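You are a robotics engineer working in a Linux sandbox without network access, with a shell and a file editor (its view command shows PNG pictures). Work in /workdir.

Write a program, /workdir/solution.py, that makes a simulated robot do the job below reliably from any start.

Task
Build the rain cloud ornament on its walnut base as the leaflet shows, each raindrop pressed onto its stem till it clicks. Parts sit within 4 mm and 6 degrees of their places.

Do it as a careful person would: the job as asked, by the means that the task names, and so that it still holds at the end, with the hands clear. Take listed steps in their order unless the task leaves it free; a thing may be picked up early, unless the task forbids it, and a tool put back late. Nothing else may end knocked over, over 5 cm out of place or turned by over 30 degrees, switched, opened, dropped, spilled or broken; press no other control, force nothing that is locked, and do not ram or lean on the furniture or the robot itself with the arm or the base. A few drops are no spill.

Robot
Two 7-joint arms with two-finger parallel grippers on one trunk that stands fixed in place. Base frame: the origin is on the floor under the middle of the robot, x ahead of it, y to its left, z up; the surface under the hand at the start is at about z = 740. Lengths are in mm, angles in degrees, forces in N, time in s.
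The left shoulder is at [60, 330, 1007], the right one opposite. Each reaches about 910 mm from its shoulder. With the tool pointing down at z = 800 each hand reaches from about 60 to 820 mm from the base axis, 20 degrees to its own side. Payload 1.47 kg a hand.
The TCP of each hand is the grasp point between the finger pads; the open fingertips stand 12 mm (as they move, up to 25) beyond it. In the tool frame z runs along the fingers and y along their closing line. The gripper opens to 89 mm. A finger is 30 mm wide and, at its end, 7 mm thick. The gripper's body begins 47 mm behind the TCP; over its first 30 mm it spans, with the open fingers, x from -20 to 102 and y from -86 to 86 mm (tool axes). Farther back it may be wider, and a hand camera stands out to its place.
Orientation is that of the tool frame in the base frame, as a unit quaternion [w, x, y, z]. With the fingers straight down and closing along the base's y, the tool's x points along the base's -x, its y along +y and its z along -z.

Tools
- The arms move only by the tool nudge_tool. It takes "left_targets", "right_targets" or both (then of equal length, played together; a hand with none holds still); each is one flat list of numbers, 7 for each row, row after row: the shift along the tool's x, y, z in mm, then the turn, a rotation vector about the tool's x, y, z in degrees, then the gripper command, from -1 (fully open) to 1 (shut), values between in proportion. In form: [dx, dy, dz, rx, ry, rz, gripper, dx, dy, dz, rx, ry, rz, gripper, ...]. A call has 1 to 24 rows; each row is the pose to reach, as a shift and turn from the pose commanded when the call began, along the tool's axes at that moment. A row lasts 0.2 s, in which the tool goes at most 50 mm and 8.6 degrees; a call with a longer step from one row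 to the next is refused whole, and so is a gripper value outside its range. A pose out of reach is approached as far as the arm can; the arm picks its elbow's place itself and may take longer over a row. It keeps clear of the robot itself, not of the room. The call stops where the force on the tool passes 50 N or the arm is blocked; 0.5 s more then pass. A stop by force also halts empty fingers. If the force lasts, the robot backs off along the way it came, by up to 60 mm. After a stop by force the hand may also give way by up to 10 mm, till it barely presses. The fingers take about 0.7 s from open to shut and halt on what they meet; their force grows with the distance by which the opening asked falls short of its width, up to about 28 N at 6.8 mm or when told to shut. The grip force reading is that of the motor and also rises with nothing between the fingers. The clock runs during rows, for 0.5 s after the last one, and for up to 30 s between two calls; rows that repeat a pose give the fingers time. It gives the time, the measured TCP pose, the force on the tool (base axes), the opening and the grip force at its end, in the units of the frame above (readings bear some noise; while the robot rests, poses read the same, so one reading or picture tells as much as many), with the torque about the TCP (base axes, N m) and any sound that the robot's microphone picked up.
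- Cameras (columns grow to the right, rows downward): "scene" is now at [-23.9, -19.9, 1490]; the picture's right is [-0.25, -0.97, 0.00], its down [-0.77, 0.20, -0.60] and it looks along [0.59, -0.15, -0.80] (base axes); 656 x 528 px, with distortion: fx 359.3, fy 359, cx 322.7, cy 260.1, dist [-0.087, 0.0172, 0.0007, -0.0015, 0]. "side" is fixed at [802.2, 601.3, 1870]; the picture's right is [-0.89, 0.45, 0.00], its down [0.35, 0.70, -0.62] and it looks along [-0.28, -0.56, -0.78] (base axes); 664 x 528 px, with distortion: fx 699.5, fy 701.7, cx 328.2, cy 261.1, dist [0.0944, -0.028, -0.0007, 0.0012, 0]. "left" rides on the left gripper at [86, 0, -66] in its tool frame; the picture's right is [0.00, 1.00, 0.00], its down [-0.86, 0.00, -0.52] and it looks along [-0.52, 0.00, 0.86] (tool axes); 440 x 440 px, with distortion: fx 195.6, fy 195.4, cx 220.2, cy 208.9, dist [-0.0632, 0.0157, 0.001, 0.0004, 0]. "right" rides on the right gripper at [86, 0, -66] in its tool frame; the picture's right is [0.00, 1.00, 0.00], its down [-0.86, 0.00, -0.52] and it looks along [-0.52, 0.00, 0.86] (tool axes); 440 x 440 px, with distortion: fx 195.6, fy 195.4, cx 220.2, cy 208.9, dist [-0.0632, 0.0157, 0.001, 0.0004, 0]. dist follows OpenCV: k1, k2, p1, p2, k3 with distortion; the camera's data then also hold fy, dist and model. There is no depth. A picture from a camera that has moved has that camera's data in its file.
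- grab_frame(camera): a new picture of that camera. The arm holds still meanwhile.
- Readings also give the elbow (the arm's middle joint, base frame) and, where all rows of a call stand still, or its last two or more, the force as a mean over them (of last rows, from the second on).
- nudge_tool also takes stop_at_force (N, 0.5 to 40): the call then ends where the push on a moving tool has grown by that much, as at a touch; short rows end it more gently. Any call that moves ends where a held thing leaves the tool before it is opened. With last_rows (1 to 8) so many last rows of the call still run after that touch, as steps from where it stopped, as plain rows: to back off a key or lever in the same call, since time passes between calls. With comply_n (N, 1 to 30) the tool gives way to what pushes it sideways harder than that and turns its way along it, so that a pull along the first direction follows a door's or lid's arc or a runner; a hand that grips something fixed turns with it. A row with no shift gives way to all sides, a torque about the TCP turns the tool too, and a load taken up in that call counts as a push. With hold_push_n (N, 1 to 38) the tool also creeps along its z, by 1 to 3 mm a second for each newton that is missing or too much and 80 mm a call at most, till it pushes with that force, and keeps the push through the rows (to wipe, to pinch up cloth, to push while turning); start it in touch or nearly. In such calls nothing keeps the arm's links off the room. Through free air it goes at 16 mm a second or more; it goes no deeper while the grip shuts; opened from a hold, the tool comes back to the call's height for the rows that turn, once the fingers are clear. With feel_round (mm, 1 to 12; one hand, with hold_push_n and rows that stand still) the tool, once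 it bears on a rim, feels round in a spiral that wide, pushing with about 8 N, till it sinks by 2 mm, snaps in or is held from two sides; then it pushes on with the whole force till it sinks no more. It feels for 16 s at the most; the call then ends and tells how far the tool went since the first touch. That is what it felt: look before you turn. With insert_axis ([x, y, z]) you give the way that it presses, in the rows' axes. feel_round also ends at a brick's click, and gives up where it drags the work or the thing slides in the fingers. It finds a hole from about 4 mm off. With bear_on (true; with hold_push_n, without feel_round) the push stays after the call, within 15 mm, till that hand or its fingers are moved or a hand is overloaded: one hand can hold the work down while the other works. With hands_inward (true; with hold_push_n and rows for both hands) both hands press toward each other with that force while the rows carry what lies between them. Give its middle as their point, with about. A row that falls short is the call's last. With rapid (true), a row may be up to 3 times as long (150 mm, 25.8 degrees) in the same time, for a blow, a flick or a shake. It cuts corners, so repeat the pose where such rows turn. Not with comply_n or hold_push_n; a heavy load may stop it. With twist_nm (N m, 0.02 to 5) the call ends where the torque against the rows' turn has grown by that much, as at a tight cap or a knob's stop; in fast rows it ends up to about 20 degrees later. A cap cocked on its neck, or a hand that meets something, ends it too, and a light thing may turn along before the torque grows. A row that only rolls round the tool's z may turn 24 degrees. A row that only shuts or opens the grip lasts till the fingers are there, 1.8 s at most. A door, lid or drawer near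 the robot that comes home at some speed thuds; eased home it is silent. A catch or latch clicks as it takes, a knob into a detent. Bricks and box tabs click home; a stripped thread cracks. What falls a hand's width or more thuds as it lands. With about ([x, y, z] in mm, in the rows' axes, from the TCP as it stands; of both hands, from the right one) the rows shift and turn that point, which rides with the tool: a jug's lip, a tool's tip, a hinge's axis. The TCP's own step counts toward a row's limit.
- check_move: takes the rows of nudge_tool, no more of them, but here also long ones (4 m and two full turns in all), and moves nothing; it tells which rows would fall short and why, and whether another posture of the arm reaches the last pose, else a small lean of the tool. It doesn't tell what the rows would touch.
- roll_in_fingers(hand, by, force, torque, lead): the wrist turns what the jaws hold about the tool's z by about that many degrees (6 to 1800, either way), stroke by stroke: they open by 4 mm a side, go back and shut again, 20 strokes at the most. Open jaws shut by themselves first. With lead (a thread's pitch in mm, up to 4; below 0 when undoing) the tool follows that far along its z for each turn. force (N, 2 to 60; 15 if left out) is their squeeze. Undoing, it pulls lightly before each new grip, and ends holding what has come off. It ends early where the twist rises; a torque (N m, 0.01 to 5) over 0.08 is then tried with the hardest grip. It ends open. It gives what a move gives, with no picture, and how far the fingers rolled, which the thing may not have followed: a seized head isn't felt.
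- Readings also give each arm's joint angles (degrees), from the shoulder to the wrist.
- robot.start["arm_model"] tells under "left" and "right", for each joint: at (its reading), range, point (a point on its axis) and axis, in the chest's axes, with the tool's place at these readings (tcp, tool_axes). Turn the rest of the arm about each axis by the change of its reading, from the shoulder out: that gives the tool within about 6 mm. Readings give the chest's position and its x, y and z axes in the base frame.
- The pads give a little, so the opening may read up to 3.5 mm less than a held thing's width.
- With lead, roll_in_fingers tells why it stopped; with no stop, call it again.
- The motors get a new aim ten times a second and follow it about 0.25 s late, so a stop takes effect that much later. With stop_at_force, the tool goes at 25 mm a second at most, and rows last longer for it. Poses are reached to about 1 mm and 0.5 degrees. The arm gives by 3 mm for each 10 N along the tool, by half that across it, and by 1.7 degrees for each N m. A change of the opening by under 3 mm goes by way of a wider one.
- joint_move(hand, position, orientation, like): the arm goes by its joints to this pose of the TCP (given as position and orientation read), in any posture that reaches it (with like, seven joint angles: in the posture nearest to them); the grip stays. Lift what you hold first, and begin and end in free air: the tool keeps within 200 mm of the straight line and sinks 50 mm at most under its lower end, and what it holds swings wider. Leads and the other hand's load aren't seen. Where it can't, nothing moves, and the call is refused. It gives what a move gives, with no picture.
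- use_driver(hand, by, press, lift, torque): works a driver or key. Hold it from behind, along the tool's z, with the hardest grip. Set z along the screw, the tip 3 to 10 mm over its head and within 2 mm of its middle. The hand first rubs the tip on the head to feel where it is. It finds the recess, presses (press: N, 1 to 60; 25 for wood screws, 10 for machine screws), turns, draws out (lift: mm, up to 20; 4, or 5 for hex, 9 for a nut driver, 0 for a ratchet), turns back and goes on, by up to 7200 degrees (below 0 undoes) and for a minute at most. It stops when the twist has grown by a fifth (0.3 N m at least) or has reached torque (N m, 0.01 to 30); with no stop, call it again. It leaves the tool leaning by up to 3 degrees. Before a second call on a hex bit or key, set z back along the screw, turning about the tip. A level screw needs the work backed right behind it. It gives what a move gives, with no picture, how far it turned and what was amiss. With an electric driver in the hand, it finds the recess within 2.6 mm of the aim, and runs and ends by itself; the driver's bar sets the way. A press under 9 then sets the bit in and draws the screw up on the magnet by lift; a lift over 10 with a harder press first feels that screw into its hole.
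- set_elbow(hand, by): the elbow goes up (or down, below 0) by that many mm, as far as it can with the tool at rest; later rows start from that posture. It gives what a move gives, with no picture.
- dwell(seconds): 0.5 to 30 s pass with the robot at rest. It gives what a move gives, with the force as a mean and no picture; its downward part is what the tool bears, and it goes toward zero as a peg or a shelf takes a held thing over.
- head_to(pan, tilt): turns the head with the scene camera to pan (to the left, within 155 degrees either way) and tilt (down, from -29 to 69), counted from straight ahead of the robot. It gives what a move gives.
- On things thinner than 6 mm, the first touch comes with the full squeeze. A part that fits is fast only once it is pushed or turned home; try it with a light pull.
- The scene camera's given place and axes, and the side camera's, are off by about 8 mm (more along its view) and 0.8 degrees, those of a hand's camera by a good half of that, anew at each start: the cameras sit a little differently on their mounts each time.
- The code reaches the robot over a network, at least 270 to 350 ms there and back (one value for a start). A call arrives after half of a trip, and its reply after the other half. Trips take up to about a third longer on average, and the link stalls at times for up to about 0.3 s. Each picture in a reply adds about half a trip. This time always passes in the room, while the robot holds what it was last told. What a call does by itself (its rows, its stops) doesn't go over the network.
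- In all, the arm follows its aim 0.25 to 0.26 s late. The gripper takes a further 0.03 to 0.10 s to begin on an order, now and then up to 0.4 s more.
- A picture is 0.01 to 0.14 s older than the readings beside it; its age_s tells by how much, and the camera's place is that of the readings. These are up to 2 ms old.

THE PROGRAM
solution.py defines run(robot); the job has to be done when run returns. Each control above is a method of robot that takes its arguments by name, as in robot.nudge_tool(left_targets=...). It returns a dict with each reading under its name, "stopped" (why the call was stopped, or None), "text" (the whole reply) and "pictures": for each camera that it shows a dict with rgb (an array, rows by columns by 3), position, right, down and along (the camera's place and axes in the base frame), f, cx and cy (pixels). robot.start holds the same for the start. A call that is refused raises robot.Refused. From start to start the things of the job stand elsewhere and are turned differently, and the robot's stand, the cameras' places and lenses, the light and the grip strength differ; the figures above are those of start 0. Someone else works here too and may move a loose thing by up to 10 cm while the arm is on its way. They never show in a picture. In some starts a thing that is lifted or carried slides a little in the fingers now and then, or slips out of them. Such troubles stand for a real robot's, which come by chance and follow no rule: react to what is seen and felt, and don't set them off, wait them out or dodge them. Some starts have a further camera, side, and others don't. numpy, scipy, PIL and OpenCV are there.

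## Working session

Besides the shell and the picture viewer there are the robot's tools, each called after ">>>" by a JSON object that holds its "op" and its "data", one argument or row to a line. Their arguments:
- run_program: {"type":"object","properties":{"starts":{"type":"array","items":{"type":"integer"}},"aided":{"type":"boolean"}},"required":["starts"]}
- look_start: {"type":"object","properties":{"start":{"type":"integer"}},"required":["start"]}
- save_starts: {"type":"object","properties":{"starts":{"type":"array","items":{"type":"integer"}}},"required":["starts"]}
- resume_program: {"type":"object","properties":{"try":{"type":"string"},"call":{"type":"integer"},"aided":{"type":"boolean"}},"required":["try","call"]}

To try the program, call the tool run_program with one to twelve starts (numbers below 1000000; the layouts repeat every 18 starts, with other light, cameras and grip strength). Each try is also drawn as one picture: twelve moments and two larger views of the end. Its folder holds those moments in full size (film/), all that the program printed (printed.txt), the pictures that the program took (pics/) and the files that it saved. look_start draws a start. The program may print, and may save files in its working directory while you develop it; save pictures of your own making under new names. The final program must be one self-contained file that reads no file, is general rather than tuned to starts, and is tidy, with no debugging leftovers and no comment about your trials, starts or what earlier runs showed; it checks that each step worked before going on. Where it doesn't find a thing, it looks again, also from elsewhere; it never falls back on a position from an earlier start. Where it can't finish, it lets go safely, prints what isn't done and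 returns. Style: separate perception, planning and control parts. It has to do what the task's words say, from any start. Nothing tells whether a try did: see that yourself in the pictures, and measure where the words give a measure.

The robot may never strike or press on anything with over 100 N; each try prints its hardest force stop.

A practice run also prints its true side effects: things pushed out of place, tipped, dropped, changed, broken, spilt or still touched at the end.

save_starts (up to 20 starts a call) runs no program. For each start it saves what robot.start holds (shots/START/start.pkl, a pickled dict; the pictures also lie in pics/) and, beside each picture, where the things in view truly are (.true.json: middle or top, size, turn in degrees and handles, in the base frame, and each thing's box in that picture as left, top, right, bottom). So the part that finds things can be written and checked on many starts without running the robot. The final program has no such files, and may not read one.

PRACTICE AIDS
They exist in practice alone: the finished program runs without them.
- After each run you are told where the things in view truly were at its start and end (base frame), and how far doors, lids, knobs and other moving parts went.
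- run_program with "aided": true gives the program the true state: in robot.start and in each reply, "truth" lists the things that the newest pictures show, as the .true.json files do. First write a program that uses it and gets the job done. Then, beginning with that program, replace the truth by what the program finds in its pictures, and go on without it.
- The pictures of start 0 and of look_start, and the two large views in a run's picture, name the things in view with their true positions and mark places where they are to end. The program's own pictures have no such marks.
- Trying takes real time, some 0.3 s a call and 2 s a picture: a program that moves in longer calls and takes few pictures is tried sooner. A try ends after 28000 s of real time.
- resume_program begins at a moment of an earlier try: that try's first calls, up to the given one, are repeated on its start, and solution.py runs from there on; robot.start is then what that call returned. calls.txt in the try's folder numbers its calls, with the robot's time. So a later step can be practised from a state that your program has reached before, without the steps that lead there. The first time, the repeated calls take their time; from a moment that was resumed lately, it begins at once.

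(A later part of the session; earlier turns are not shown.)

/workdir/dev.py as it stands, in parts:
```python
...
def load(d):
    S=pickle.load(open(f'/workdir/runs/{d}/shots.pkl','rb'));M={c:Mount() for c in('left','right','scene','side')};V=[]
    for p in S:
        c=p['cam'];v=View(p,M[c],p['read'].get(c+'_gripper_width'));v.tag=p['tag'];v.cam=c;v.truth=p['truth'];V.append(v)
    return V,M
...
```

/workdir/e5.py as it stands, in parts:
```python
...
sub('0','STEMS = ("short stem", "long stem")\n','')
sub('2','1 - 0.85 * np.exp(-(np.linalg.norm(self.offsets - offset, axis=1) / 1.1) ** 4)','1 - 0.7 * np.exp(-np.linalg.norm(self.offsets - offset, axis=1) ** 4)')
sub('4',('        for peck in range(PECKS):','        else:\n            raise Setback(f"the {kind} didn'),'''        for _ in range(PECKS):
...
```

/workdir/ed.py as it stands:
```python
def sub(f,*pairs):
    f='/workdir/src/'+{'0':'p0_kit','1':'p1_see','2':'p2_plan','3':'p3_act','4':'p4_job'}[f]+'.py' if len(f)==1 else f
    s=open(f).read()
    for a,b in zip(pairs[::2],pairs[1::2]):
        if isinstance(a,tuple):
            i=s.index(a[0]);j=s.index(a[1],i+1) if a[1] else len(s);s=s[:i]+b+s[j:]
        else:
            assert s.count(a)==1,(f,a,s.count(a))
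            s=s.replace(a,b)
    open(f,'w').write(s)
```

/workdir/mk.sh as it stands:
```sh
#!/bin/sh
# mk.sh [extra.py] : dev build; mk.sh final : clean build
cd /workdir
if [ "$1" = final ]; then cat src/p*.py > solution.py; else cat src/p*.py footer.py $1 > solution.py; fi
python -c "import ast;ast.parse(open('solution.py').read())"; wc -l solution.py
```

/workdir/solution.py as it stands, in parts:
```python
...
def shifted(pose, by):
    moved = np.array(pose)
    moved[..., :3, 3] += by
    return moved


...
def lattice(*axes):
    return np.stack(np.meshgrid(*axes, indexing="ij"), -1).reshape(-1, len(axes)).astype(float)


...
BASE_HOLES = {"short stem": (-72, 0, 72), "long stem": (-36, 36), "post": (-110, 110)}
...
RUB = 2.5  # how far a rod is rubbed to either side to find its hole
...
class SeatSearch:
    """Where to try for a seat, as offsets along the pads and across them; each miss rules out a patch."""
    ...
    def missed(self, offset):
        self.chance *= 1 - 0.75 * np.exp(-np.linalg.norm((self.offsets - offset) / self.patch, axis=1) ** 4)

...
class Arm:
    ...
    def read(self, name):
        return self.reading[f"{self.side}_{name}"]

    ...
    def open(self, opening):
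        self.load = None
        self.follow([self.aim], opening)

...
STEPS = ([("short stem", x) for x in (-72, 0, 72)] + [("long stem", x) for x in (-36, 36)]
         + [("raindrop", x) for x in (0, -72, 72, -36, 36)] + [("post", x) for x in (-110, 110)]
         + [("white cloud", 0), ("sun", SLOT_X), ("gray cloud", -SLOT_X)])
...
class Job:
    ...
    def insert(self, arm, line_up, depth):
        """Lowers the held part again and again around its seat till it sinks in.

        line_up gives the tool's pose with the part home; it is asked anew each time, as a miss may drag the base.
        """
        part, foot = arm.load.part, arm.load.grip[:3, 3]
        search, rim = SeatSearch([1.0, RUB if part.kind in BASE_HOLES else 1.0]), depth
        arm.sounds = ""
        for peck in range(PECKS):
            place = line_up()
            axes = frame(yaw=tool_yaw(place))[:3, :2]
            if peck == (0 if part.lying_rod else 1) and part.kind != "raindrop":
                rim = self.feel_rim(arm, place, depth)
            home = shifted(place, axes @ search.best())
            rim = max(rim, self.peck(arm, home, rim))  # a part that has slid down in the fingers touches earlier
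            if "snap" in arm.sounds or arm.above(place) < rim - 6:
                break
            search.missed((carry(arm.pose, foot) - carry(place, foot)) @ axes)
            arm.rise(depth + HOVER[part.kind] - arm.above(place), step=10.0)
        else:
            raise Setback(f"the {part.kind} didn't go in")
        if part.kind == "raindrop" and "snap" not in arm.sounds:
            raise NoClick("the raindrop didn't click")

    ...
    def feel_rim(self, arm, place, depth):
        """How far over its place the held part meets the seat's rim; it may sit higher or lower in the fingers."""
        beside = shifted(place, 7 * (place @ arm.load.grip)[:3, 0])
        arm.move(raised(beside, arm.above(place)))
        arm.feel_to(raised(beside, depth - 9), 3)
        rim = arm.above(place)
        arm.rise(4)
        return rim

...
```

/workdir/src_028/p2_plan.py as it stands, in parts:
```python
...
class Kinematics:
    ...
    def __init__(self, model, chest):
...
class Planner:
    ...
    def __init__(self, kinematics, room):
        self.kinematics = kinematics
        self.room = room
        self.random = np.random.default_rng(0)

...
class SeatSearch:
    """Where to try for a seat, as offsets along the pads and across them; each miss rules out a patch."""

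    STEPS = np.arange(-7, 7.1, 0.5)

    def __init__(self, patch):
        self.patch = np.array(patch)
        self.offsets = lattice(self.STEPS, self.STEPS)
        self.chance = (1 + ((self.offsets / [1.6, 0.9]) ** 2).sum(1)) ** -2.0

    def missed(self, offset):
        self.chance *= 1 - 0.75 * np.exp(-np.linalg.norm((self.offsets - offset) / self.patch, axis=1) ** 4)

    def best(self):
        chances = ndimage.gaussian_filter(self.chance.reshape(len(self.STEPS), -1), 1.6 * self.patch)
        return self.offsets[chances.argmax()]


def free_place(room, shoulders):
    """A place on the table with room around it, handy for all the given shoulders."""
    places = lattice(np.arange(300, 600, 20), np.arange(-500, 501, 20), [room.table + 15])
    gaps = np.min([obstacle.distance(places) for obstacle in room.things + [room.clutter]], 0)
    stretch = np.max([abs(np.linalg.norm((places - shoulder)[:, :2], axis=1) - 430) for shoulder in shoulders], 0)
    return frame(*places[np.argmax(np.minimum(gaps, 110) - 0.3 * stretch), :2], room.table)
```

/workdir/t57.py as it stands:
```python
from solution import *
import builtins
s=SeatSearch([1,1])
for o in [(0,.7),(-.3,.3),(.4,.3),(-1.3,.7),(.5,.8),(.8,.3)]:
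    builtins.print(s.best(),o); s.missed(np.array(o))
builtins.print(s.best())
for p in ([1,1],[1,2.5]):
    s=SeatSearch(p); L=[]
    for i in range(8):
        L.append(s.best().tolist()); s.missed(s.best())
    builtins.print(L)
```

```bash
cd /workdir; cat > e21.py <<'EOF'
from ed import sub
sub('4', '''SeatSearch([1.0, RUB if part.kind in BASE_HOLES else 1.0]), depth''', '''SeatSearch([1.0, RUB] if part.kind in BASE_HOLES else [1.7, 1.7]), depth''',
'''        beside = shifted(place, 7 * (place @ arm.load.grip)[:3, 0])
''', '''        beside = shifted(place, (7 if arm.load.part.shape.round else 12) * (place @ arm.load.grip)[:3, 0])
''')
sub('2', '1 - 0.75 * np.exp', '1 - 0.85 * np.exp')
EOF
python e21.py; ./mk.sh final; sed -i 's/(\[1,1\],\[1,2.5\])/([1.7,1.7],[1,2.5])/' t57.py; python t57.py | tail -2; awk 'length>120{print FILENAME": "FNR}' solution.py; grep -n "#" solution.py | grep -v "# ===\|# ----" | cut -c1-170; grep -n "truth\|open(\|pickle\|print(" solution.py
```

```text
2110 solution.py
[[0.0, 0.0], [0.0, 0.0], [-2.0, 0.0], [2.0, 0.0], [0.0, 0.0], [-2.5, 0.0], [2.5, 0.0], [0.0, -2.0]]
[[0.0, 0.0], [-1.0, 0.0], [1.5, 0.0], [-2.0, 0.0], [0.5, 0.0], [2.5, 0.0], [-3.0, 0.0], [-0.5, 0.0]]
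18:# Geometry
97:# The kit. A shape's origin is the middle of its foot; z is up, x its length.
342:# The gripper, in the tool frame.
353:# Perception
784:LEAST_BELIEF = {"base": 0.65, "raindrop": 0.65}  # half the edges still fit a shifted base or a toppled raindrop
785:# Known things that need not be blanked out while looking for a kind, as it can't be taken for them.
951:# Planning
961:# Where each part is gripped: its width there, its axis along the closing line, and the heights.
966:SLIDE = dict.fromkeys(GRIPS, 22.0) | {"raindrop": 0.0}  # how far a part may have slid down in the fingers
967:HOVER = {kind: slide + 18 for kind, slide in SLIDE.items()}  # how far it stays over its seat when carried
968:LIGHT_HOLD = {"raindrop": 22.0}  # the opening to ask for; squeezed hard, a raindrop that slips shoots away
969:RUB = 2.5  # how far a rod is rubbed to either side to find its hole
970:TIGHT = 12.0  # with less room than this the hand goes slowly, feeling its way
1219:            way = self.skim(start, twist, goal, load)  # from higher up it would bounce far if it fell
1355:    lift = 20 * abs(np.sin(np.radians(turns[:, 1]))) * part.shape.round  # keeps the lower finger off the table
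1410:# Control
1593:# The job
1596:# The leaflet's steps: each part, and where it goes along the base, to the right as seen from the front.
1890:        lowest = raised(pick, -4 * part.lying_rod)  # a lying rod is so thin that the fingers go down till they touch
1985:            rim = max(rim, self.peck(arm, home, rim))  # a part that has slid down in the fingers touches earlier
1562:    def open(self, opening):
1789:                print(f"{describe(step)}: {setback}")
1913:        arm.open(arm.opening + 10)
2078:                arm.open(max(arm.opening + 8, 20))
2089:                print(f"Clearing the {arm.side} hand: {setback}")
2091:        print("Not done: " + "; ".join(missing) if missing else "The ornament is built.")
2109:        print(f"Giving up: {setback}")
```

```bash
cd /workdir; cat > e22.py <<'EOF'
from ed import sub
s=open('src/p2_plan.py').read()
a=s.index('    STEPS = np.arange(-7'); b=s.index('def free_place')
s=s[:a]+'''    def __init__(self, patch):
        self.patch = np.array(patch)
        self.offsets = lattice(*[np.arange(-7, 7.1, 0.5)] * 2)
        self.chance = (1 + ((self.offsets / [1.6, 0.9]) ** 2).sum(1)) ** -2.0

    def catch(self, offset):
        """For each place where the seat may be, how likely a try at that offset finds it."""
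        return 0.85 * np.exp(-np.linalg.norm((self.offsets - offset) / self.patch, axis=1) ** 4)

    def missed(self, offset):
        self.chance *= 1 - self.catch(offset)

    def best(self):
        return max(self.offsets, key=lambda offset: self.catch(offset) @ self.chance)


'''+s[b:]
open('src/p2_plan.py','w').write(s)
EOF
python e22.py; ./mk.sh; ./mocks.sh 3 11; ./mk.sh final; python t57.py; awk 'length>120{print FILENAME": "FNR}' solution.py; cp solution.py final_029.py; cp -r src src_029
```

```text
2191 solution.py
3 The ornament is built. t 495.5999999999894 cpu 44
11 The ornament is built. t 539.1999999999935 cpu 56
2111 solution.py
[0. 0.] (0, 0.7)
[ 0.  -0.5] (-0.3, 0.3)
[ 1.  -0.5] (0.4, 0.3)
[-1.  -0.5] (-1.3, 0.7)
[ 1.  -0.5] (0.5, 0.8)
[ 1.  -0.5] (0.8, 0.3)
[-0.5 -1. ]
[[0.0, 0.0], [0.0, 0.0], [-2.0, 0.0], [2.0, 0.0], [0.0, 1.5], [0.0, -1.5], [-3.0, 0.0], [3.0, 0.0]]
[[0.0, 0.0], [1.0, 0.0], [-1.5, 0.0], [2.0, 0.0], [-0.5, 0.0], [-2.5, 0.0], [3.0, 0.0], [0.5, 0.0]]
```

>>> {"op": "run_program", "data": {
  "starts": [96,97,98,99,100,101,102,103,104,105,106,107]
}}

```text
start 96: the program ran to its end; ended at 651 s after 282 calls; force stops 0; side effects: none; picture: runs/029_start96/film.png
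truly, at the start (base frame, mm): walnut base middle [474.0, -213.0, 753.0], turned 0.0 degrees; brass post middle [642.0, 110.0, 832.0], turned -90.0 degrees; brass post middle [642.0, -10.0, 832.0], turned -90.0 degrees; short stem middle [598.0, 90.0, 775.0], turned -90.0 degrees; long stem middle [642.0, 70.0, 795.0], turned -90.0 degrees; short stem middle [598.0, 50.0, 775.0], turned -90.0 degrees; long stem middle [642.0, 30.0, 795.0], turned -90.0 degrees; short stem middle [598.0, 10.0, 775.0], turned -90.0 degrees; white cloud middle [733.0, -433.0, 793.0], turned -116.0 degrees; small gray cloud middle [540.0, -410.0, 779.0], turned -90.0 degrees; sun middle [540.0, -500.0, 790.0], turned -90.0 degrees; raindrop middle [375.0, 60.0, 758.0], turned 98.0 degrees; raindrop middle [704.0, -71.0, 758.0], turned -173.0 degrees; raindrop middle [665.0, -213.0, 758.0], turned -95.0 degrees; raindrop middle [631.0, -102.0, 758.0], turned 144.0 degrees; raindrop middle [460.0, 8.0, 758.0], turned 80.0 degrees
truly, at the end (base frame, mm): walnut base middle [475.0, -213.0, 753.0], turned 0.0 degrees; brass post middle [585.0, -214.0, 835.0], turned -75.0 degrees; brass post middle [365.0, -213.0, 835.0], turned -45.0 degrees; short stem middle [403.0, -213.0, 778.0], turned 180.0 degrees; long stem middle [511.0, -214.0, 798.0], turned -120.0 degrees; short stem middle [474.0, -214.0, 778.0], turned -120.0 degrees; long stem middle [439.0, -213.0, 798.0], turned -135.0 degrees; short stem middle [547.0, -214.0, 778.0], turned -121.0 degrees; white cloud middle [474.0, -214.0, 956.0], turned 0.0 degrees; small gray cloud middle [415.0, -213.0, 1002.0], turned 0.0 degrees; sun middle [534.0, -214.0, 1013.0], turned 0.0 degrees; raindrop middle [439.0, -213.0, 857.0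], turned 72.0 degrees; raindrop middle [511.0, -214.0, 857.0], turned 117.0 degrees; raindrop middle [403.0, -213.0, 817.0], turned -84.0 degrees; raindrop middle [547.0, -214.0, 817.0], turned 117.0 degrees; raindrop middle [474.0, -214.0, 817.0], turned 55.0 degrees
The ornament is built.

start 97: the program ran to its end; ended at 786 s after 321 calls; force stops 0; side effects: none; picture: runs/029_start97/film.png
truly, at the start (base frame, mm): walnut base middle [606.0, -183.0, 753.0], turned -91.0 degrees; brass post middle [642.0, 110.0, 832.0], turned -90.0 degrees; brass post middle [642.0, -10.0, 832.0], turned -90.0 degrees; short stem middle [598.0, 90.0, 775.0], turned -90.0 degrees; long stem middle [642.0, 70.0, 795.0], turned -90.0 degrees; short stem middle [598.0, 50.0, 775.0], turned -90.0 degrees; long stem middle [642.0, 30.0, 795.0], turned -90.0 degrees; short stem middle [598.0, 10.0, 775.0], turned -90.0 degrees; white cloud middle [692.0, -431.0, 793.0], turned -90.0 degrees; small gray cloud middle [540.0, -410.0, 779.0], turned -90.0 degrees; sun middle [540.0, -500.0, 790.0], turned -90.0 degrees; raindrop middle [326.0, -143.0, 758.0], turned -133.0 degrees; raindrop middle [716.0, -133.0, 758.0], turned 165.0 degrees; raindrop middle [747.0, 181.0, 758.0], turned -100.0 degrees; raindrop middle [419.0, 25.0, 758.0], turned 10.0 degrees; raindrop middle [481.0, 78.0, 758.0], turned 133.0 degrees
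truly, at the end (base frame, mm): walnut base middle [605.0, -183.0, 753.0], turned -90.0 degrees; brass post middle [605.0, -293.0, 835.0], turned -91.0 degrees; brass post middle [606.0, -73.0, 835.0], turned -75.0 degrees; short stem middle [605.0, -183.0, 778.0], turned -121.0 degrees; long stem middle [604.0, -219.0, 798.0], turned -61.0 degrees; short stem middle [605.0, -111.0, 778.0], turned -106.0 degrees; long stem middle [605.0, -147.0, 798.0], turned -121.0 degrees; short stem middle [604.0, -255.0, 778.0], turned -121.0 degrees; white cloud middle [606.0, -184.0, 956.0], turned -90.0 degrees; small gray cloud middle [607.0, -123.0, 1002.0], turned -90.0 degrees; sun middle [606.0, -243.0, 1013.0], turned -91.0 degrees; raindrop middle [605.0, -147.0, 857.0], turned -43.0 degrees; raindrop middle [604.0, -255.0, 817.0], turned 130.0 degrees; raindrop middle [604.0, -219.0, 857.0], turned -115.0 degrees; raindrop middle [605.0, -111.0, 817.0], turned -17.0 degrees; raindrop middle [605.0, -183.0, 817.0], turned 100.0 degrees
raindrop at -36 mm: the raindrop is no longer where it was
The ornament is built.

start 98: the program ran to its end; ended at 827 s after 333 calls; force stops 0; side effects: none; picture: runs/029_start98/film.png
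truly, at the start (base frame, mm): walnut base middle [590.0, -200.0, 753.0], turned -86.0 degrees; brass post middle [642.0, 110.0, 832.0], turned -90.0 degrees; brass post middle [642.0, -10.0, 832.0], turned -90.0 degrees; short stem middle [598.0, 90.0, 775.0], turned -90.0 degrees; long stem middle [642.0, 70.0, 795.0], turned -90.0 degrees; short stem middle [598.0, 50.0, 775.0], turned -90.0 degrees; long stem middle [642.0, 30.0, 795.0], turned -90.0 degrees; short stem middle [598.0, 10.0, 775.0], turned -90.0 degrees; white cloud middle [703.0, -427.0, 793.0], turned -99.0 degrees; small gray cloud middle [540.0, -410.0, 779.0], turned -90.0 degrees; sun middle [540.0, -500.0, 790.0], turned -90.0 degrees; raindrop middle [336.0, 12.0, 758.0], turned 145.0 degrees; raindrop middle [388.0, -81.0, 758.0], turned -47.0 degrees; raindrop middle [468.0, 102.0, 758.0], turned 151.0 degrees; raindrop middle [677.0, 177.0, 758.0], turned 152.0 degrees; raindrop middle [477.0, -176.0, 758.0], turned -167.0 degrees
truly, at the end (base frame, mm): walnut base middle [590.0, -200.0, 753.0], turned -87.0 degrees; brass post middle [595.0, -310.0, 836.0], turned -80.0 degrees; brass post middle [582.0, -90.0, 836.0], turned -73.0 degrees; short stem middle [590.0, -200.0, 778.0], turned -117.0 degrees; long stem middle [592.0, -236.0, 798.0], turned -57.0 degrees; short stem middle [586.0, -128.0, 778.0], turned -102.0 degrees; long stem middle [588.0, -164.0, 798.0], turned -132.0 degrees; short stem middle [594.0, -272.0, 778.0], turned -119.0 degrees; white cloud middle [586.0, -200.0, 956.0], turned -87.0 degrees; small gray cloud middle [582.0, -140.0, 1002.0], turned -87.0 degrees; sun middle [589.0, -260.0, 1013.0], turned -87.0 degrees; raindrop middle [588.0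, -164.0, 857.0], turned 77.0 degrees; raindrop middle [594.0, -272.0, 817.0], turned -78.0 degrees; raindrop middle [590.0, -200.0, 817.0], turned 108.0 degrees; raindrop middle [592.0, -236.0, 857.0], turned 107.0 degrees; raindrop middle [586.0, -128.0, 817.0], turned -165.0 degrees
white cloud at +0 mm: the white cloud slipped out of the fingers
The ornament is built.

start 99: the program ran to its end; ended at 1279 s after 550 calls; force stops 0; side effects: rc cloud is still touched; picture: runs/029_start99/film.png
truly, at the start (base frame, mm): walnut base middle [379.0, -283.0, 753.0], turned -168.0 degrees; brass post middle [642.0, 110.0, 832.0], turned -90.0 degrees; brass post middle [642.0, -10.0, 832.0], turned -90.0 degrees; short stem middle [598.0, 90.0, 775.0], turned -90.0 degrees; long stem middle [642.0, 70.0, 795.0], turned -90.0 degrees; short stem middle [598.0, 50.0, 775.0], turned -90.0 degrees; long stem middle [642.0, 30.0, 795.0], turned -90.0 degrees; short stem middle [598.0, 10.0, 775.0], turned -90.0 degrees; white cloud middle [655.0, -443.0, 793.0], turned -114.0 degrees; small gray cloud middle [540.0, -410.0, 779.0], turned -90.0 degrees; sun middle [540.0, -500.0, 790.0], turned -90.0 degrees; raindrop middle [519.0, 102.0, 758.0], turned 158.0 degrees; raindrop middle [314.0, 17.0, 758.0], turned 112.0 degrees; raindrop middle [603.0, -245.0, 758.0], turned -25.0 degrees; raindrop middle [351.0, -155.0, 758.0], turned -169.0 degrees; raindrop middle [410.0, -57.0, 758.0], turned 91.0 degrees
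truly, at the end (base frame, mm): walnut base middle [378.0, -283.0, 753.0], turned -172.0 degrees; brass post middle [270.0, -298.0, 835.0], turned -27.0 degrees; brass post middle [489.0, -271.0, 836.0], turned -71.0 degrees; short stem middle [450.0, -272.0, 778.0], turned -171.0 degrees; long stem middle [343.0, -287.0, 798.0], turned 42.0 degrees; short stem middle [307.0, -293.0, 778.0], turned 155.0 degrees; long stem middle [415.0, -279.0, 798.0], turned 144.0 degrees; short stem middle [378.0, -282.0, 778.0], turned 142.0 degrees; white cloud middle [263.0, -117.0, 752.0], turned -130.0 degrees; small gray cloud middle [540.0, -410.0, 779.0], turned -90.0 degrees; sun middle [540.0, -500.0, 790.0], turned -90.0 degrees; raindrop middle [415.0, -280.0, 857.0], turned 64.0 degrees; raindrop middle [343.0, -287.0, 857.0], turned 68.0 degrees; raindrop middle [378.0, -282.0, 817.0], turned -26.0 degrees; raindrop middle [307.0, -293.0, 817.0], turned 159.0 degrees; raindrop middle [450.0, -272.0, 817.0], turned 64.0 degrees
short stem at +0 mm: the short stem slipped out of the fingers
raindrop at +72 mm: the raindrop didn't click
white cloud at +0 mm: there is nothing under the white cloud
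white cloud at +0 mm: the white cloud at +0 mm is not in its place
white cloud at +0 mm: no hand can get at the white cloud
white cloud at +0 mm: no hand can get at the white cloud
white cloud at +0 mm: no hand can get at the white cloud
white cloud at +0 mm: no hand can get at the white cloud
white cloud at +0 mm: no hand can get at the white cloud
white cloud at +0 mm: no hand can get at the white cloud
white cloud at +0 mm: no hand can get at the white cloud
Giving up: white cloud at +0 mm failed 9 times
Not done: white cloud at +0 mm; sun at +60 mm; gray cloud at -60 mm

start 100: the program ran to its end; ended at 862 s after 356 calls; force stops 0; side effects: none; picture: runs/029_start100/film.png
truly, at the start (base frame, mm): walnut base middle [417.0, -348.0, 753.0], turned -86.0 degrees; brass post middle [692.0, 60.0, 832.0], turned -90.0 degrees; brass post middle [692.0, -60.0, 832.0], turned -90.0 degrees; short stem middle [648.0, 40.0, 775.0], turned -90.0 degrees; long stem middle [692.0, 20.0, 795.0], turned -90.0 degrees; short stem middle [648.0, 0.0, 775.0], turned -90.0 degrees; long stem middle [692.0, -20.0, 795.0], turned -90.0 degrees; short stem middle [648.0, -40.0, 775.0], turned -90.0 degrees; white cloud middle [675.0, -339.0, 793.0], turned -89.0 degrees; small gray cloud middle [590.0, -460.0, 779.0], turned -90.0 degrees; sun middle [590.0, -550.0, 790.0], turned -90.0 degrees; raindrop middle [548.0, -125.0, 758.0], turned -175.0 degrees; raindrop middle [763.0, -176.0, 758.0], turned 64.0 degrees; raindrop middle [729.0, 87.0, 758.0], turned -38.0 degrees; raindrop middle [778.0, -36.0, 758.0], turned -52.0 degrees; raindrop middle [548.0, 18.0, 758.0], turned 106.0 degrees
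truly, at the end (base frame, mm): walnut base middle [417.0, -347.0, 753.0], turned -86.0 degrees; brass post middle [425.0, -457.0, 835.0], turned -56.0 degrees; brass post middle [408.0, -237.0, 835.0], turned 19.0 degrees; short stem middle [411.0, -275.0, 778.0], turned -177.0 degrees; long stem middle [414.0, -311.0, 798.0], turned -56.0 degrees; short stem middle [417.0, -347.0, 778.0], turned 139.0 degrees; long stem middle [420.0, -383.0, 798.0], turned 140.0 degrees; short stem middle [423.0, -419.0, 778.0], turned 154.0 degrees; white cloud middle [416.0, -347.0, 956.0], turned -86.0 degrees; small gray cloud middle [411.0, -287.0, 1002.0], turned -86.0 degrees; sun middle [421.0, -407.0, 1013.0], turned -86.0 degrees; raindrop middle [411.0, -275.0, 817.0], turned 172.0 degrees; raindrop middle [423.0, -419.0, 817.0], turned 123.0 degrees; raindrop middle [420.0, -383.0, 857.0], turned -44.0 degrees; raindrop middle [414.0, -311.0, 857.0], turned -28.0 degrees; raindrop middle [417.0, -347.0, 817.0], turned 79.0 degrees
The ornament is built.

start 101: the program ran to its end; ended at 908 s after 265 calls; force stops 0; side effects: none; picture: runs/029_start101/film.png
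truly, at the start (base frame, mm): walnut base middle [538.0, -144.0, 753.0], turned -4.0 degrees; brass post middle [692.0, 110.0, 832.0], turned -90.0 degrees; brass post middle [692.0, -10.0, 832.0], turned -90.0 degrees; short stem middle [648.0, 90.0, 775.0], turned -90.0 degrees; long stem middle [692.0, 70.0, 795.0], turned -90.0 degrees; short stem middle [648.0, 50.0, 775.0], turned -90.0 degrees; long stem middle [692.0, 30.0, 795.0], turned -90.0 degrees; short stem middle [648.0, 10.0, 775.0], turned -90.0 degrees; white cloud middle [720.0, -415.0, 793.0], turned -66.0 degrees; small gray cloud middle [590.0, -410.0, 779.0], turned -90.0 degrees; sun middle [590.0, -500.0, 790.0], turned -90.0 degrees; raindrop middle [536.0, 144.0, 758.0], turned -12.0 degrees; raindrop middle [757.0, -147.0, 758.0], turned -122.0 degrees; raindrop middle [750.0, 145.0, 758.0], turned -160.0 degrees; raindrop middle [558.0, 63.0, 758.0], turned 125.0 degrees; raindrop middle [544.0, -424.0, 758.0], turned -43.0 degrees
truly, at the end (base frame, mm): walnut base middle [538.0, -144.0, 753.0], turned -4.0 degrees; brass post middle [692.0, 110.0, 832.0], turned -90.0 degrees; brass post middle [320.0, 11.0, 745.0], turned -89.0 degrees; short stem middle [538.0, -144.0, 778.0], turned -111.0 degrees; long stem middle [692.0, 70.0, 795.0], turned -90.0 degrees; short stem middle [466.0, -140.0, 778.0], turned -93.0 degrees; long stem middle [692.0, 30.0, 795.0], turned -90.0 degrees; short stem middle [482.0, 283.0, 744.0], turned 90.0 degrees; white cloud middle [720.0, -415.0, 793.0], turned -66.0 degrees; small gray cloud middle [590.0, -410.0, 779.0], turned -90.0 degrees; sun middle [590.0, -500.0, 790.0], turned -90.0 degrees; raindrop middle [536.0, 144.0, 758.0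], turned -12.0 degrees; raindrop middle [757.0, -147.0, 758.0], turned -122.0 degrees; raindrop middle [750.0, 145.0, 758.0], turned -160.0 degrees; raindrop middle [558.0, 63.0, 758.0], turned 125.0 degrees; raindrop middle [544.0, -424.0, 758.0], turned -43.0 degrees
short stem at +72 mm: the short stem slipped out of the fingers
short stem at +72 mm: the fingers missed the short stem
short stem at +72 mm: the fingers missed the short stem
short stem at +72 mm: the short stem can't be brought to its place as it is held
short stem at +72 mm: the fingers missed the short stem
short stem at +72 mm: the short stem can't be brought to its place as it is held
short stem at +72 mm: the short stem can't be brought to its place as it is held
short stem at +72 mm: the fingers missed the short stem
short stem at +72 mm: the short stem can't be brought to its place as it is held
Giving up: short stem at +72 mm failed 9 times
Not done: short stem at +72 mm; long stem at -36 mm; long stem at +36 mm; raindrop at +0 mm; raindrop at -72 mm; raindrop at +72 mm; raindrop at -36 mm; raindrop at +36 mm; post at -110 mm; post at +110 mm; white cloud at +0 mm; sun at +60 mm; gray cloud at -60 mm

start 102: the program ran to its end; ended at 748 s after 316 calls; force stops 0; side effects: none; picture: runs/029_start102/film.png
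truly, at the start (base frame, mm): walnut base middle [570.0, -326.0, 753.0], turned 179.0 degrees; brass post middle [692.0, 60.0, 832.0], turned -90.0 degrees; brass post middle [692.0, -60.0, 832.0], turned -90.0 degrees; short stem middle [648.0, 40.0, 775.0], turned -90.0 degrees; long stem middle [692.0, 20.0, 795.0], turned -90.0 degrees; short stem middle [648.0, 0.0, 775.0], turned -90.0 degrees; long stem middle [692.0, -20.0, 795.0], turned -90.0 degrees; short stem middle [648.0, -40.0, 775.0], turned -90.0 degrees; white cloud middle [676.0, -532.0, 793.0], turned -83.0 degrees; small gray cloud middle [590.0, -460.0, 779.0], turned -90.0 degrees; sun middle [590.0, -550.0, 790.0], turned -90.0 degrees; raindrop middle [456.0, -53.0, 758.0], turned -74.0 degrees; raindrop middle [549.0, -241.0, 758.0], turned -72.0 degrees; raindrop middle [596.0, -106.0, 758.0], turned 78.0 degrees; raindrop middle [683.0, -157.0, 758.0], turned 8.0 degrees; raindrop middle [534.0, -75.0, 758.0], turned -132.0 degrees
truly, at the end (base frame, mm): walnut base middle [572.0, -326.0, 753.0], turned 179.0 degrees; brass post middle [461.0, -325.0, 835.0], turned -92.0 degrees; brass post middle [682.0, -327.0, 835.0], turned -76.0 degrees; short stem middle [571.0, -327.0, 778.0], turned -121.0 degrees; long stem middle [608.0, -327.0, 798.0], turned -60.0 degrees; short stem middle [644.0, -327.0, 778.0], turned -121.0 degrees; long stem middle [536.0, -326.0, 798.0], turned -121.0 degrees; short stem middle [499.0, -326.0, 778.0], turned -151.0 degrees; white cloud middle [571.0, -327.0, 956.0], turned 180.0 degrees; small gray cloud middle [632.0, -327.0, 1002.0], turned 179.0 degrees; sun middle [512.0, -326.0, 1013.0], turned 179.0 degrees; raindrop middle [644.0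, -327.0, 817.0], turned -106.0 degrees; raindrop middle [536.0, -326.0, 857.0], turned -163.0 degrees; raindrop middle [608.0, -327.0, 857.0], turned 10.0 degrees; raindrop middle [571.0, -327.0, 817.0], turned -22.0 degrees; raindrop middle [499.0, -326.0, 817.0], turned -165.0 degrees
The ornament is built.

start 103: the program ran to its end; ended at 681 s after 288 calls; force stops 0; side effects: none; picture: runs/029_start103/film.png
truly, at the start (base frame, mm): walnut base middle [580.0, -204.0, 753.0], turned -90.0 degrees; brass post middle [642.0, 110.0, 832.0], turned -90.0 degrees; brass post middle [642.0, -10.0, 832.0], turned -90.0 degrees; short stem middle [598.0, 90.0, 775.0], turned -90.0 degrees; long stem middle [642.0, 70.0, 795.0], turned -90.0 degrees; short stem middle [598.0, 50.0, 775.0], turned -90.0 degrees; long stem middle [642.0, 30.0, 795.0], turned -90.0 degrees; short stem middle [598.0, 10.0, 775.0], turned -90.0 degrees; white cloud middle [720.0, -402.0, 793.0], turned -102.0 degrees; small gray cloud middle [540.0, -410.0, 779.0], turned -90.0 degrees; sun middle [540.0, -500.0, 790.0], turned -90.0 degrees; raindrop middle [710.0, 95.0, 758.0], turned 130.0 degrees; raindrop middle [715.0, -64.0, 758.0], turned -39.0 degrees; raindrop middle [545.0, 138.0, 758.0], turned 22.0 degrees; raindrop middle [394.0, 66.0, 758.0], turned 97.0 degrees; raindrop middle [432.0, -394.0, 758.0], turned 118.0 degrees
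truly, at the end (base frame, mm): walnut base middle [583.0, -203.0, 753.0], turned -89.0 degrees; brass post middle [584.0, -312.0, 835.0], turned -90.0 degrees; brass post middle [581.0, -92.0, 835.0], turned -134.0 degrees; short stem middle [583.0, -203.0, 778.0], turned -119.0 degrees; long stem middle [583.0, -239.0, 798.0], turned -60.0 degrees; short stem middle [581.0, -131.0, 778.0], turned -104.0 degrees; long stem middle [582.0, -167.0, 798.0], turned -134.0 degrees; short stem middle [584.0, -275.0, 778.0], turned -120.0 degrees; white cloud middle [582.0, -202.0, 956.0], turned -89.0 degrees; small gray cloud middle [581.0, -142.0, 1002.0], turned -89.0 degrees; sun middle [583.0, -262.0, 1013.0], turned -89.0 degrees; raindrop middle [583.0, -239.0, 857.0], turned 130.0 degrees; raindrop middle [584.0, -275.0, 817.0], turned -26.0 degrees; raindrop middle [582.0, -167.0, 857.0], turned -67.0 degrees; raindrop middle [583.0, -203.0, 817.0], turned 53.0 degrees; raindrop middle [581.0, -131.0, 817.0], turned 154.0 degrees
The ornament is built.

start 104: the program ran to its end; ended at 652 s after 274 calls; force stops 0; side effects: none; picture: runs/029_start104/film.png
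truly, at the start (base frame, mm): walnut base middle [570.0, -223.0, 753.0], turned -89.0 degrees; brass post middle [642.0, 60.0, 832.0], turned -90.0 degrees; brass post middle [642.0, -60.0, 832.0], turned -90.0 degrees; short stem middle [598.0, 40.0, 775.0], turned -90.0 degrees; long stem middle [642.0, 20.0, 795.0], turned -90.0 degrees; short stem middle [598.0, 0.0, 775.0], turned -90.0 degrees; long stem middle [642.0, -20.0, 795.0], turned -90.0 degrees; short stem middle [598.0, -40.0, 775.0], turned -90.0 degrees; white cloud middle [678.0, -417.0, 793.0], turned -90.0 degrees; small gray cloud middle [540.0, -460.0, 779.0], turned -90.0 degrees; sun middle [540.0, -550.0, 790.0], turned -90.0 degrees; raindrop middle [515.0, 135.0, 758.0], turned 175.0 degrees; raindrop middle [365.0, -8.0, 758.0], turned -49.0 degrees; raindrop middle [452.0, -38.0, 758.0], turned 21.0 degrees; raindrop middle [406.0, -177.0, 758.0], turned -158.0 degrees; raindrop middle [504.0, 52.0, 758.0], turned 150.0 degrees
truly, at the end (base frame, mm): walnut base middle [570.0, -223.0, 753.0], turned -89.0 degrees; brass post middle [573.0, -333.0, 835.0], turned -89.0 degrees; brass post middle [567.0, -113.0, 835.0], turned -74.0 degrees; short stem middle [571.0, -223.0, 778.0], turned -119.0 degrees; long stem middle [571.0, -259.0, 798.0], turned -118.0 degrees; short stem middle [568.0, -151.0, 778.0], turned -104.0 degrees; long stem middle [570.0, -187.0, 798.0], turned -119.0 degrees; short stem middle [572.0, -295.0, 778.0], turned -119.0 degrees; white cloud middle [569.0, -222.0, 956.0], turned -89.0 degrees; small gray cloud middle [568.0, -162.0, 1002.0], turned -89.0 degrees; sun middle [571.0, -282.0, 1013.0], turned -89.0 degrees; raindrop middle [571.0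, -259.0, 857.0], turned 124.0 degrees; raindrop middle [570.0, -187.0, 857.0], turned -110.0 degrees; raindrop middle [568.0, -151.0, 817.0], turned -7.0 degrees; raindrop middle [572.0, -295.0, 817.0], turned -166.0 degrees; raindrop middle [571.0, -223.0, 817.0], turned 112.0 degrees
The ornament is built.

start 105: the program ran to its end; ended at 676 s after 284 calls; force stops 0; side effects: none; picture: runs/029_start105/film.png
truly, at the start (base frame, mm): walnut base middle [584.0, -214.0, 753.0], turned -92.0 degrees; brass post middle [642.0, 110.0, 832.0], turned -90.0 degrees; brass post middle [642.0, -10.0, 832.0], turned -90.0 degrees; short stem middle [598.0, 90.0, 775.0], turned -90.0 degrees; long stem middle [642.0, 70.0, 795.0], turned -90.0 degrees; short stem middle [598.0, 50.0, 775.0], turned -90.0 degrees; long stem middle [642.0, 30.0, 795.0], turned -90.0 degrees; short stem middle [598.0, 10.0, 775.0], turned -90.0 degrees; white cloud middle [765.0, -406.0, 793.0], turned -78.0 degrees; small gray cloud middle [540.0, -410.0, 779.0], turned -90.0 degrees; sun middle [540.0, -500.0, 790.0], turned -90.0 degrees; raindrop middle [354.0, -176.0, 758.0], turned -152.0 degrees; raindrop middle [450.0, 89.0, 758.0], turned 29.0 degrees; raindrop middle [483.0, -118.0, 758.0], turned 174.0 degrees; raindrop middle [450.0, -348.0, 758.0], turned -29.0 degrees; raindrop middle [462.0, -6.0, 758.0], turned 157.0 degrees
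truly, at the end (base frame, mm): walnut base middle [584.0, -214.0, 753.0], turned -92.0 degrees; brass post middle [580.0, -324.0, 835.0], turned -93.0 degrees; brass post middle [588.0, -104.0, 835.0], turned -73.0 degrees; short stem middle [584.0, -214.0, 778.0], turned -123.0 degrees; long stem middle [583.0, -250.0, 798.0], turned -62.0 degrees; short stem middle [587.0, -142.0, 778.0], turned -107.0 degrees; long stem middle [585.0, -178.0, 798.0], turned -137.0 degrees; short stem middle [582.0, -286.0, 778.0], turned -122.0 degrees; white cloud middle [583.0, -214.0, 956.0], turned -92.0 degrees; small gray cloud middle [585.0, -154.0, 1002.0], turned -92.0 degrees; sun middle [581.0, -273.0, 1013.0], turned -92.0 degrees; raindrop middle [583.0, -250.0, 857.0], turned -142.0 degrees; raindrop middle [584.0, -214.0, 817.0], turned -3.0 degrees; raindrop middle [582.0, -286.0, 817.0], turned 157.0 degrees; raindrop middle [585.0, -178.0, 857.0], turned -19.0 degrees; raindrop middle [587.0, -142.0, 817.0], turned 141.0 degrees
The ornament is built.

start 106: the program ran to its end; ended at 1323 s after 622 calls; force stops 0; side effects: none; picture: runs/029_start106/film.png
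truly, at the start (base frame, mm): walnut base middle [614.0, -302.0, 753.0], turned 90.0 degrees; brass post middle [642.0, 110.0, 832.0], turned -90.0 degrees; brass post middle [642.0, -10.0, 832.0], turned -90.0 degrees; short stem middle [598.0, 90.0, 775.0], turned -90.0 degrees; long stem middle [642.0, 70.0, 795.0], turned -90.0 degrees; short stem middle [598.0, 50.0, 775.0], turned -90.0 degrees; long stem middle [642.0, 30.0, 795.0], turned -90.0 degrees; short stem middle [598.0, 10.0, 775.0], turned -90.0 degrees; white cloud middle [700.0, -401.0, 793.0], turned -87.0 degrees; small gray cloud middle [540.0, -410.0, 779.0], turned -90.0 degrees; sun middle [540.0, -500.0, 790.0], turned -90.0 degrees; raindrop middle [452.0, -38.0, 758.0], turned 117.0 degrees; raindrop middle [585.0, -69.0, 758.0], turned -170.0 degrees; raindrop middle [426.0, -102.0, 758.0], turned -81.0 degrees; raindrop middle [506.0, 175.0, 758.0], turned -95.0 degrees; raindrop middle [469.0, -189.0, 758.0], turned -13.0 degrees
truly, at the end (base frame, mm): walnut base middle [615.0, -301.0, 753.0], turned 90.0 degrees; brass post middle [616.0, -187.0, 836.0], turned -124.0 degrees; brass post middle [611.0, -410.0, 836.0], turned -102.0 degrees; short stem middle [615.0, -301.0, 778.0], turned -120.0 degrees; long stem middle [615.0, -266.0, 798.0], turned -60.0 degrees; short stem middle [615.0, -373.0, 778.0], turned -136.0 degrees; long stem middle [615.0, -337.0, 798.0], turned -135.0 degrees; short stem middle [616.0, -229.0, 778.0], turned -120.0 degrees; white cloud middle [619.0, -289.0, 965.0], turned 89.0 degrees; small gray cloud middle [537.0, 7.0, 745.0], turned 32.0 degrees; sun middle [624.0, -224.0, 1017.0], turned 89.0 degrees; raindrop middle [615.0, -373.0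, 817.0], turned 75.0 degrees; raindrop middle [615.0, -301.0, 817.0], turned -168.0 degrees; raindrop middle [615.0, -337.0, 857.0], turned -110.0 degrees; raindrop middle [615.0, -266.0, 857.0], turned -163.0 degrees; raindrop middle [616.0, -229.0, 817.0], turned -13.0 degrees
raindrop at +0 mm: the raindrop is no longer where it was
gray cloud at -60 mm: the gray cloud didn't go in
gray cloud at -60 mm: the gray cloud didn't go in
gray cloud at -60 mm: the gray cloud slipped out of the fingers
gray cloud at -60 mm: no hand can get at the gray cloud
gray cloud at -60 mm: no hand can get at the gray cloud
gray cloud at -60 mm: no hand can get at the gray cloud
gray cloud at -60 mm: no hand can get at the gray cloud
gray cloud at -60 mm: no hand can get at the gray cloud
gray cloud at -60 mm: no hand can get at the gray cloud
Giving up: gray cloud at -60 mm failed 9 times
Not done: gray cloud at -60 mm

start 107: the program ran to its end; ended at 682 s after 282 calls; force stops 0; side effects: none; picture: runs/029_start107/film.png
truly, at the start (base frame, mm): walnut base middle [577.0, -184.0, 753.0], turned -76.0 degrees; brass post middle [642.0, 110.0, 832.0], turned -90.0 degrees; brass post middle [642.0, -10.0, 832.0], turned -90.0 degrees; short stem middle [598.0, 90.0, 775.0], turned -90.0 degrees; long stem middle [642.0, 70.0, 795.0], turned -90.0 degrees; short stem middle [598.0, 50.0, 775.0], turned -90.0 degrees; long stem middle [642.0, 30.0, 795.0], turned -90.0 degrees; short stem middle [598.0, 10.0, 775.0], turned -90.0 degrees; white cloud middle [754.0, -419.0, 793.0], turned -103.0 degrees; small gray cloud middle [540.0, -410.0, 779.0], turned -90.0 degrees; sun middle [540.0, -500.0, 790.0], turned -90.0 degrees; raindrop middle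 [686.0, -52.0, 758.0], turned -3.0 degrees; raindrop middle [434.0, 121.0, 758.0], turned 82.0 degrees; raindrop middle [425.0, 20.0, 758.0], turned 65.0 degrees; raindrop middle [369.0, -86.0, 758.0], turned 85.0 degrees; raindrop middle [699.0, 71.0, 758.0], turned -121.0 degrees
truly, at the end (base frame, mm): walnut base middle [577.0, -184.0, 753.0], turned -76.0 degrees; brass post middle [603.0, -291.0, 835.0], turned -76.0 degrees; brass post middle [550.0, -77.0, 835.0], turned -121.0 degrees; short stem middle [577.0, -184.0, 778.0], turned -106.0 degrees; long stem middle [585.0, -219.0, 798.0], turned -47.0 degrees; short stem middle [560.0, -115.0, 778.0], turned -106.0 degrees; long stem middle [568.0, -149.0, 798.0], turned -121.0 degrees; short stem middle [594.0, -254.0, 778.0], turned -121.0 degrees; white cloud middle [576.0, -184.0, 956.0], turned -76.0 degrees; small gray cloud middle [562.0, -126.0, 1002.0], turned -76.0 degrees; sun middle [590.0, -242.0, 1013.0], turned -76.0 degrees; raindrop middle [568.0, -149.0, 857.0], turned -7.0 degrees; raindrop middle [577.0, -184.0, 817.0], turned 45.0 degrees; raindrop middle [560.0, -115.0, 817.0], turned 49.0 degrees; raindrop middle [594.0, -254.0, 817.0], turned 61.0 degrees; raindrop middle [585.0, -219.0, 857.0], turned -85.0 degrees
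The ornament is built.
```

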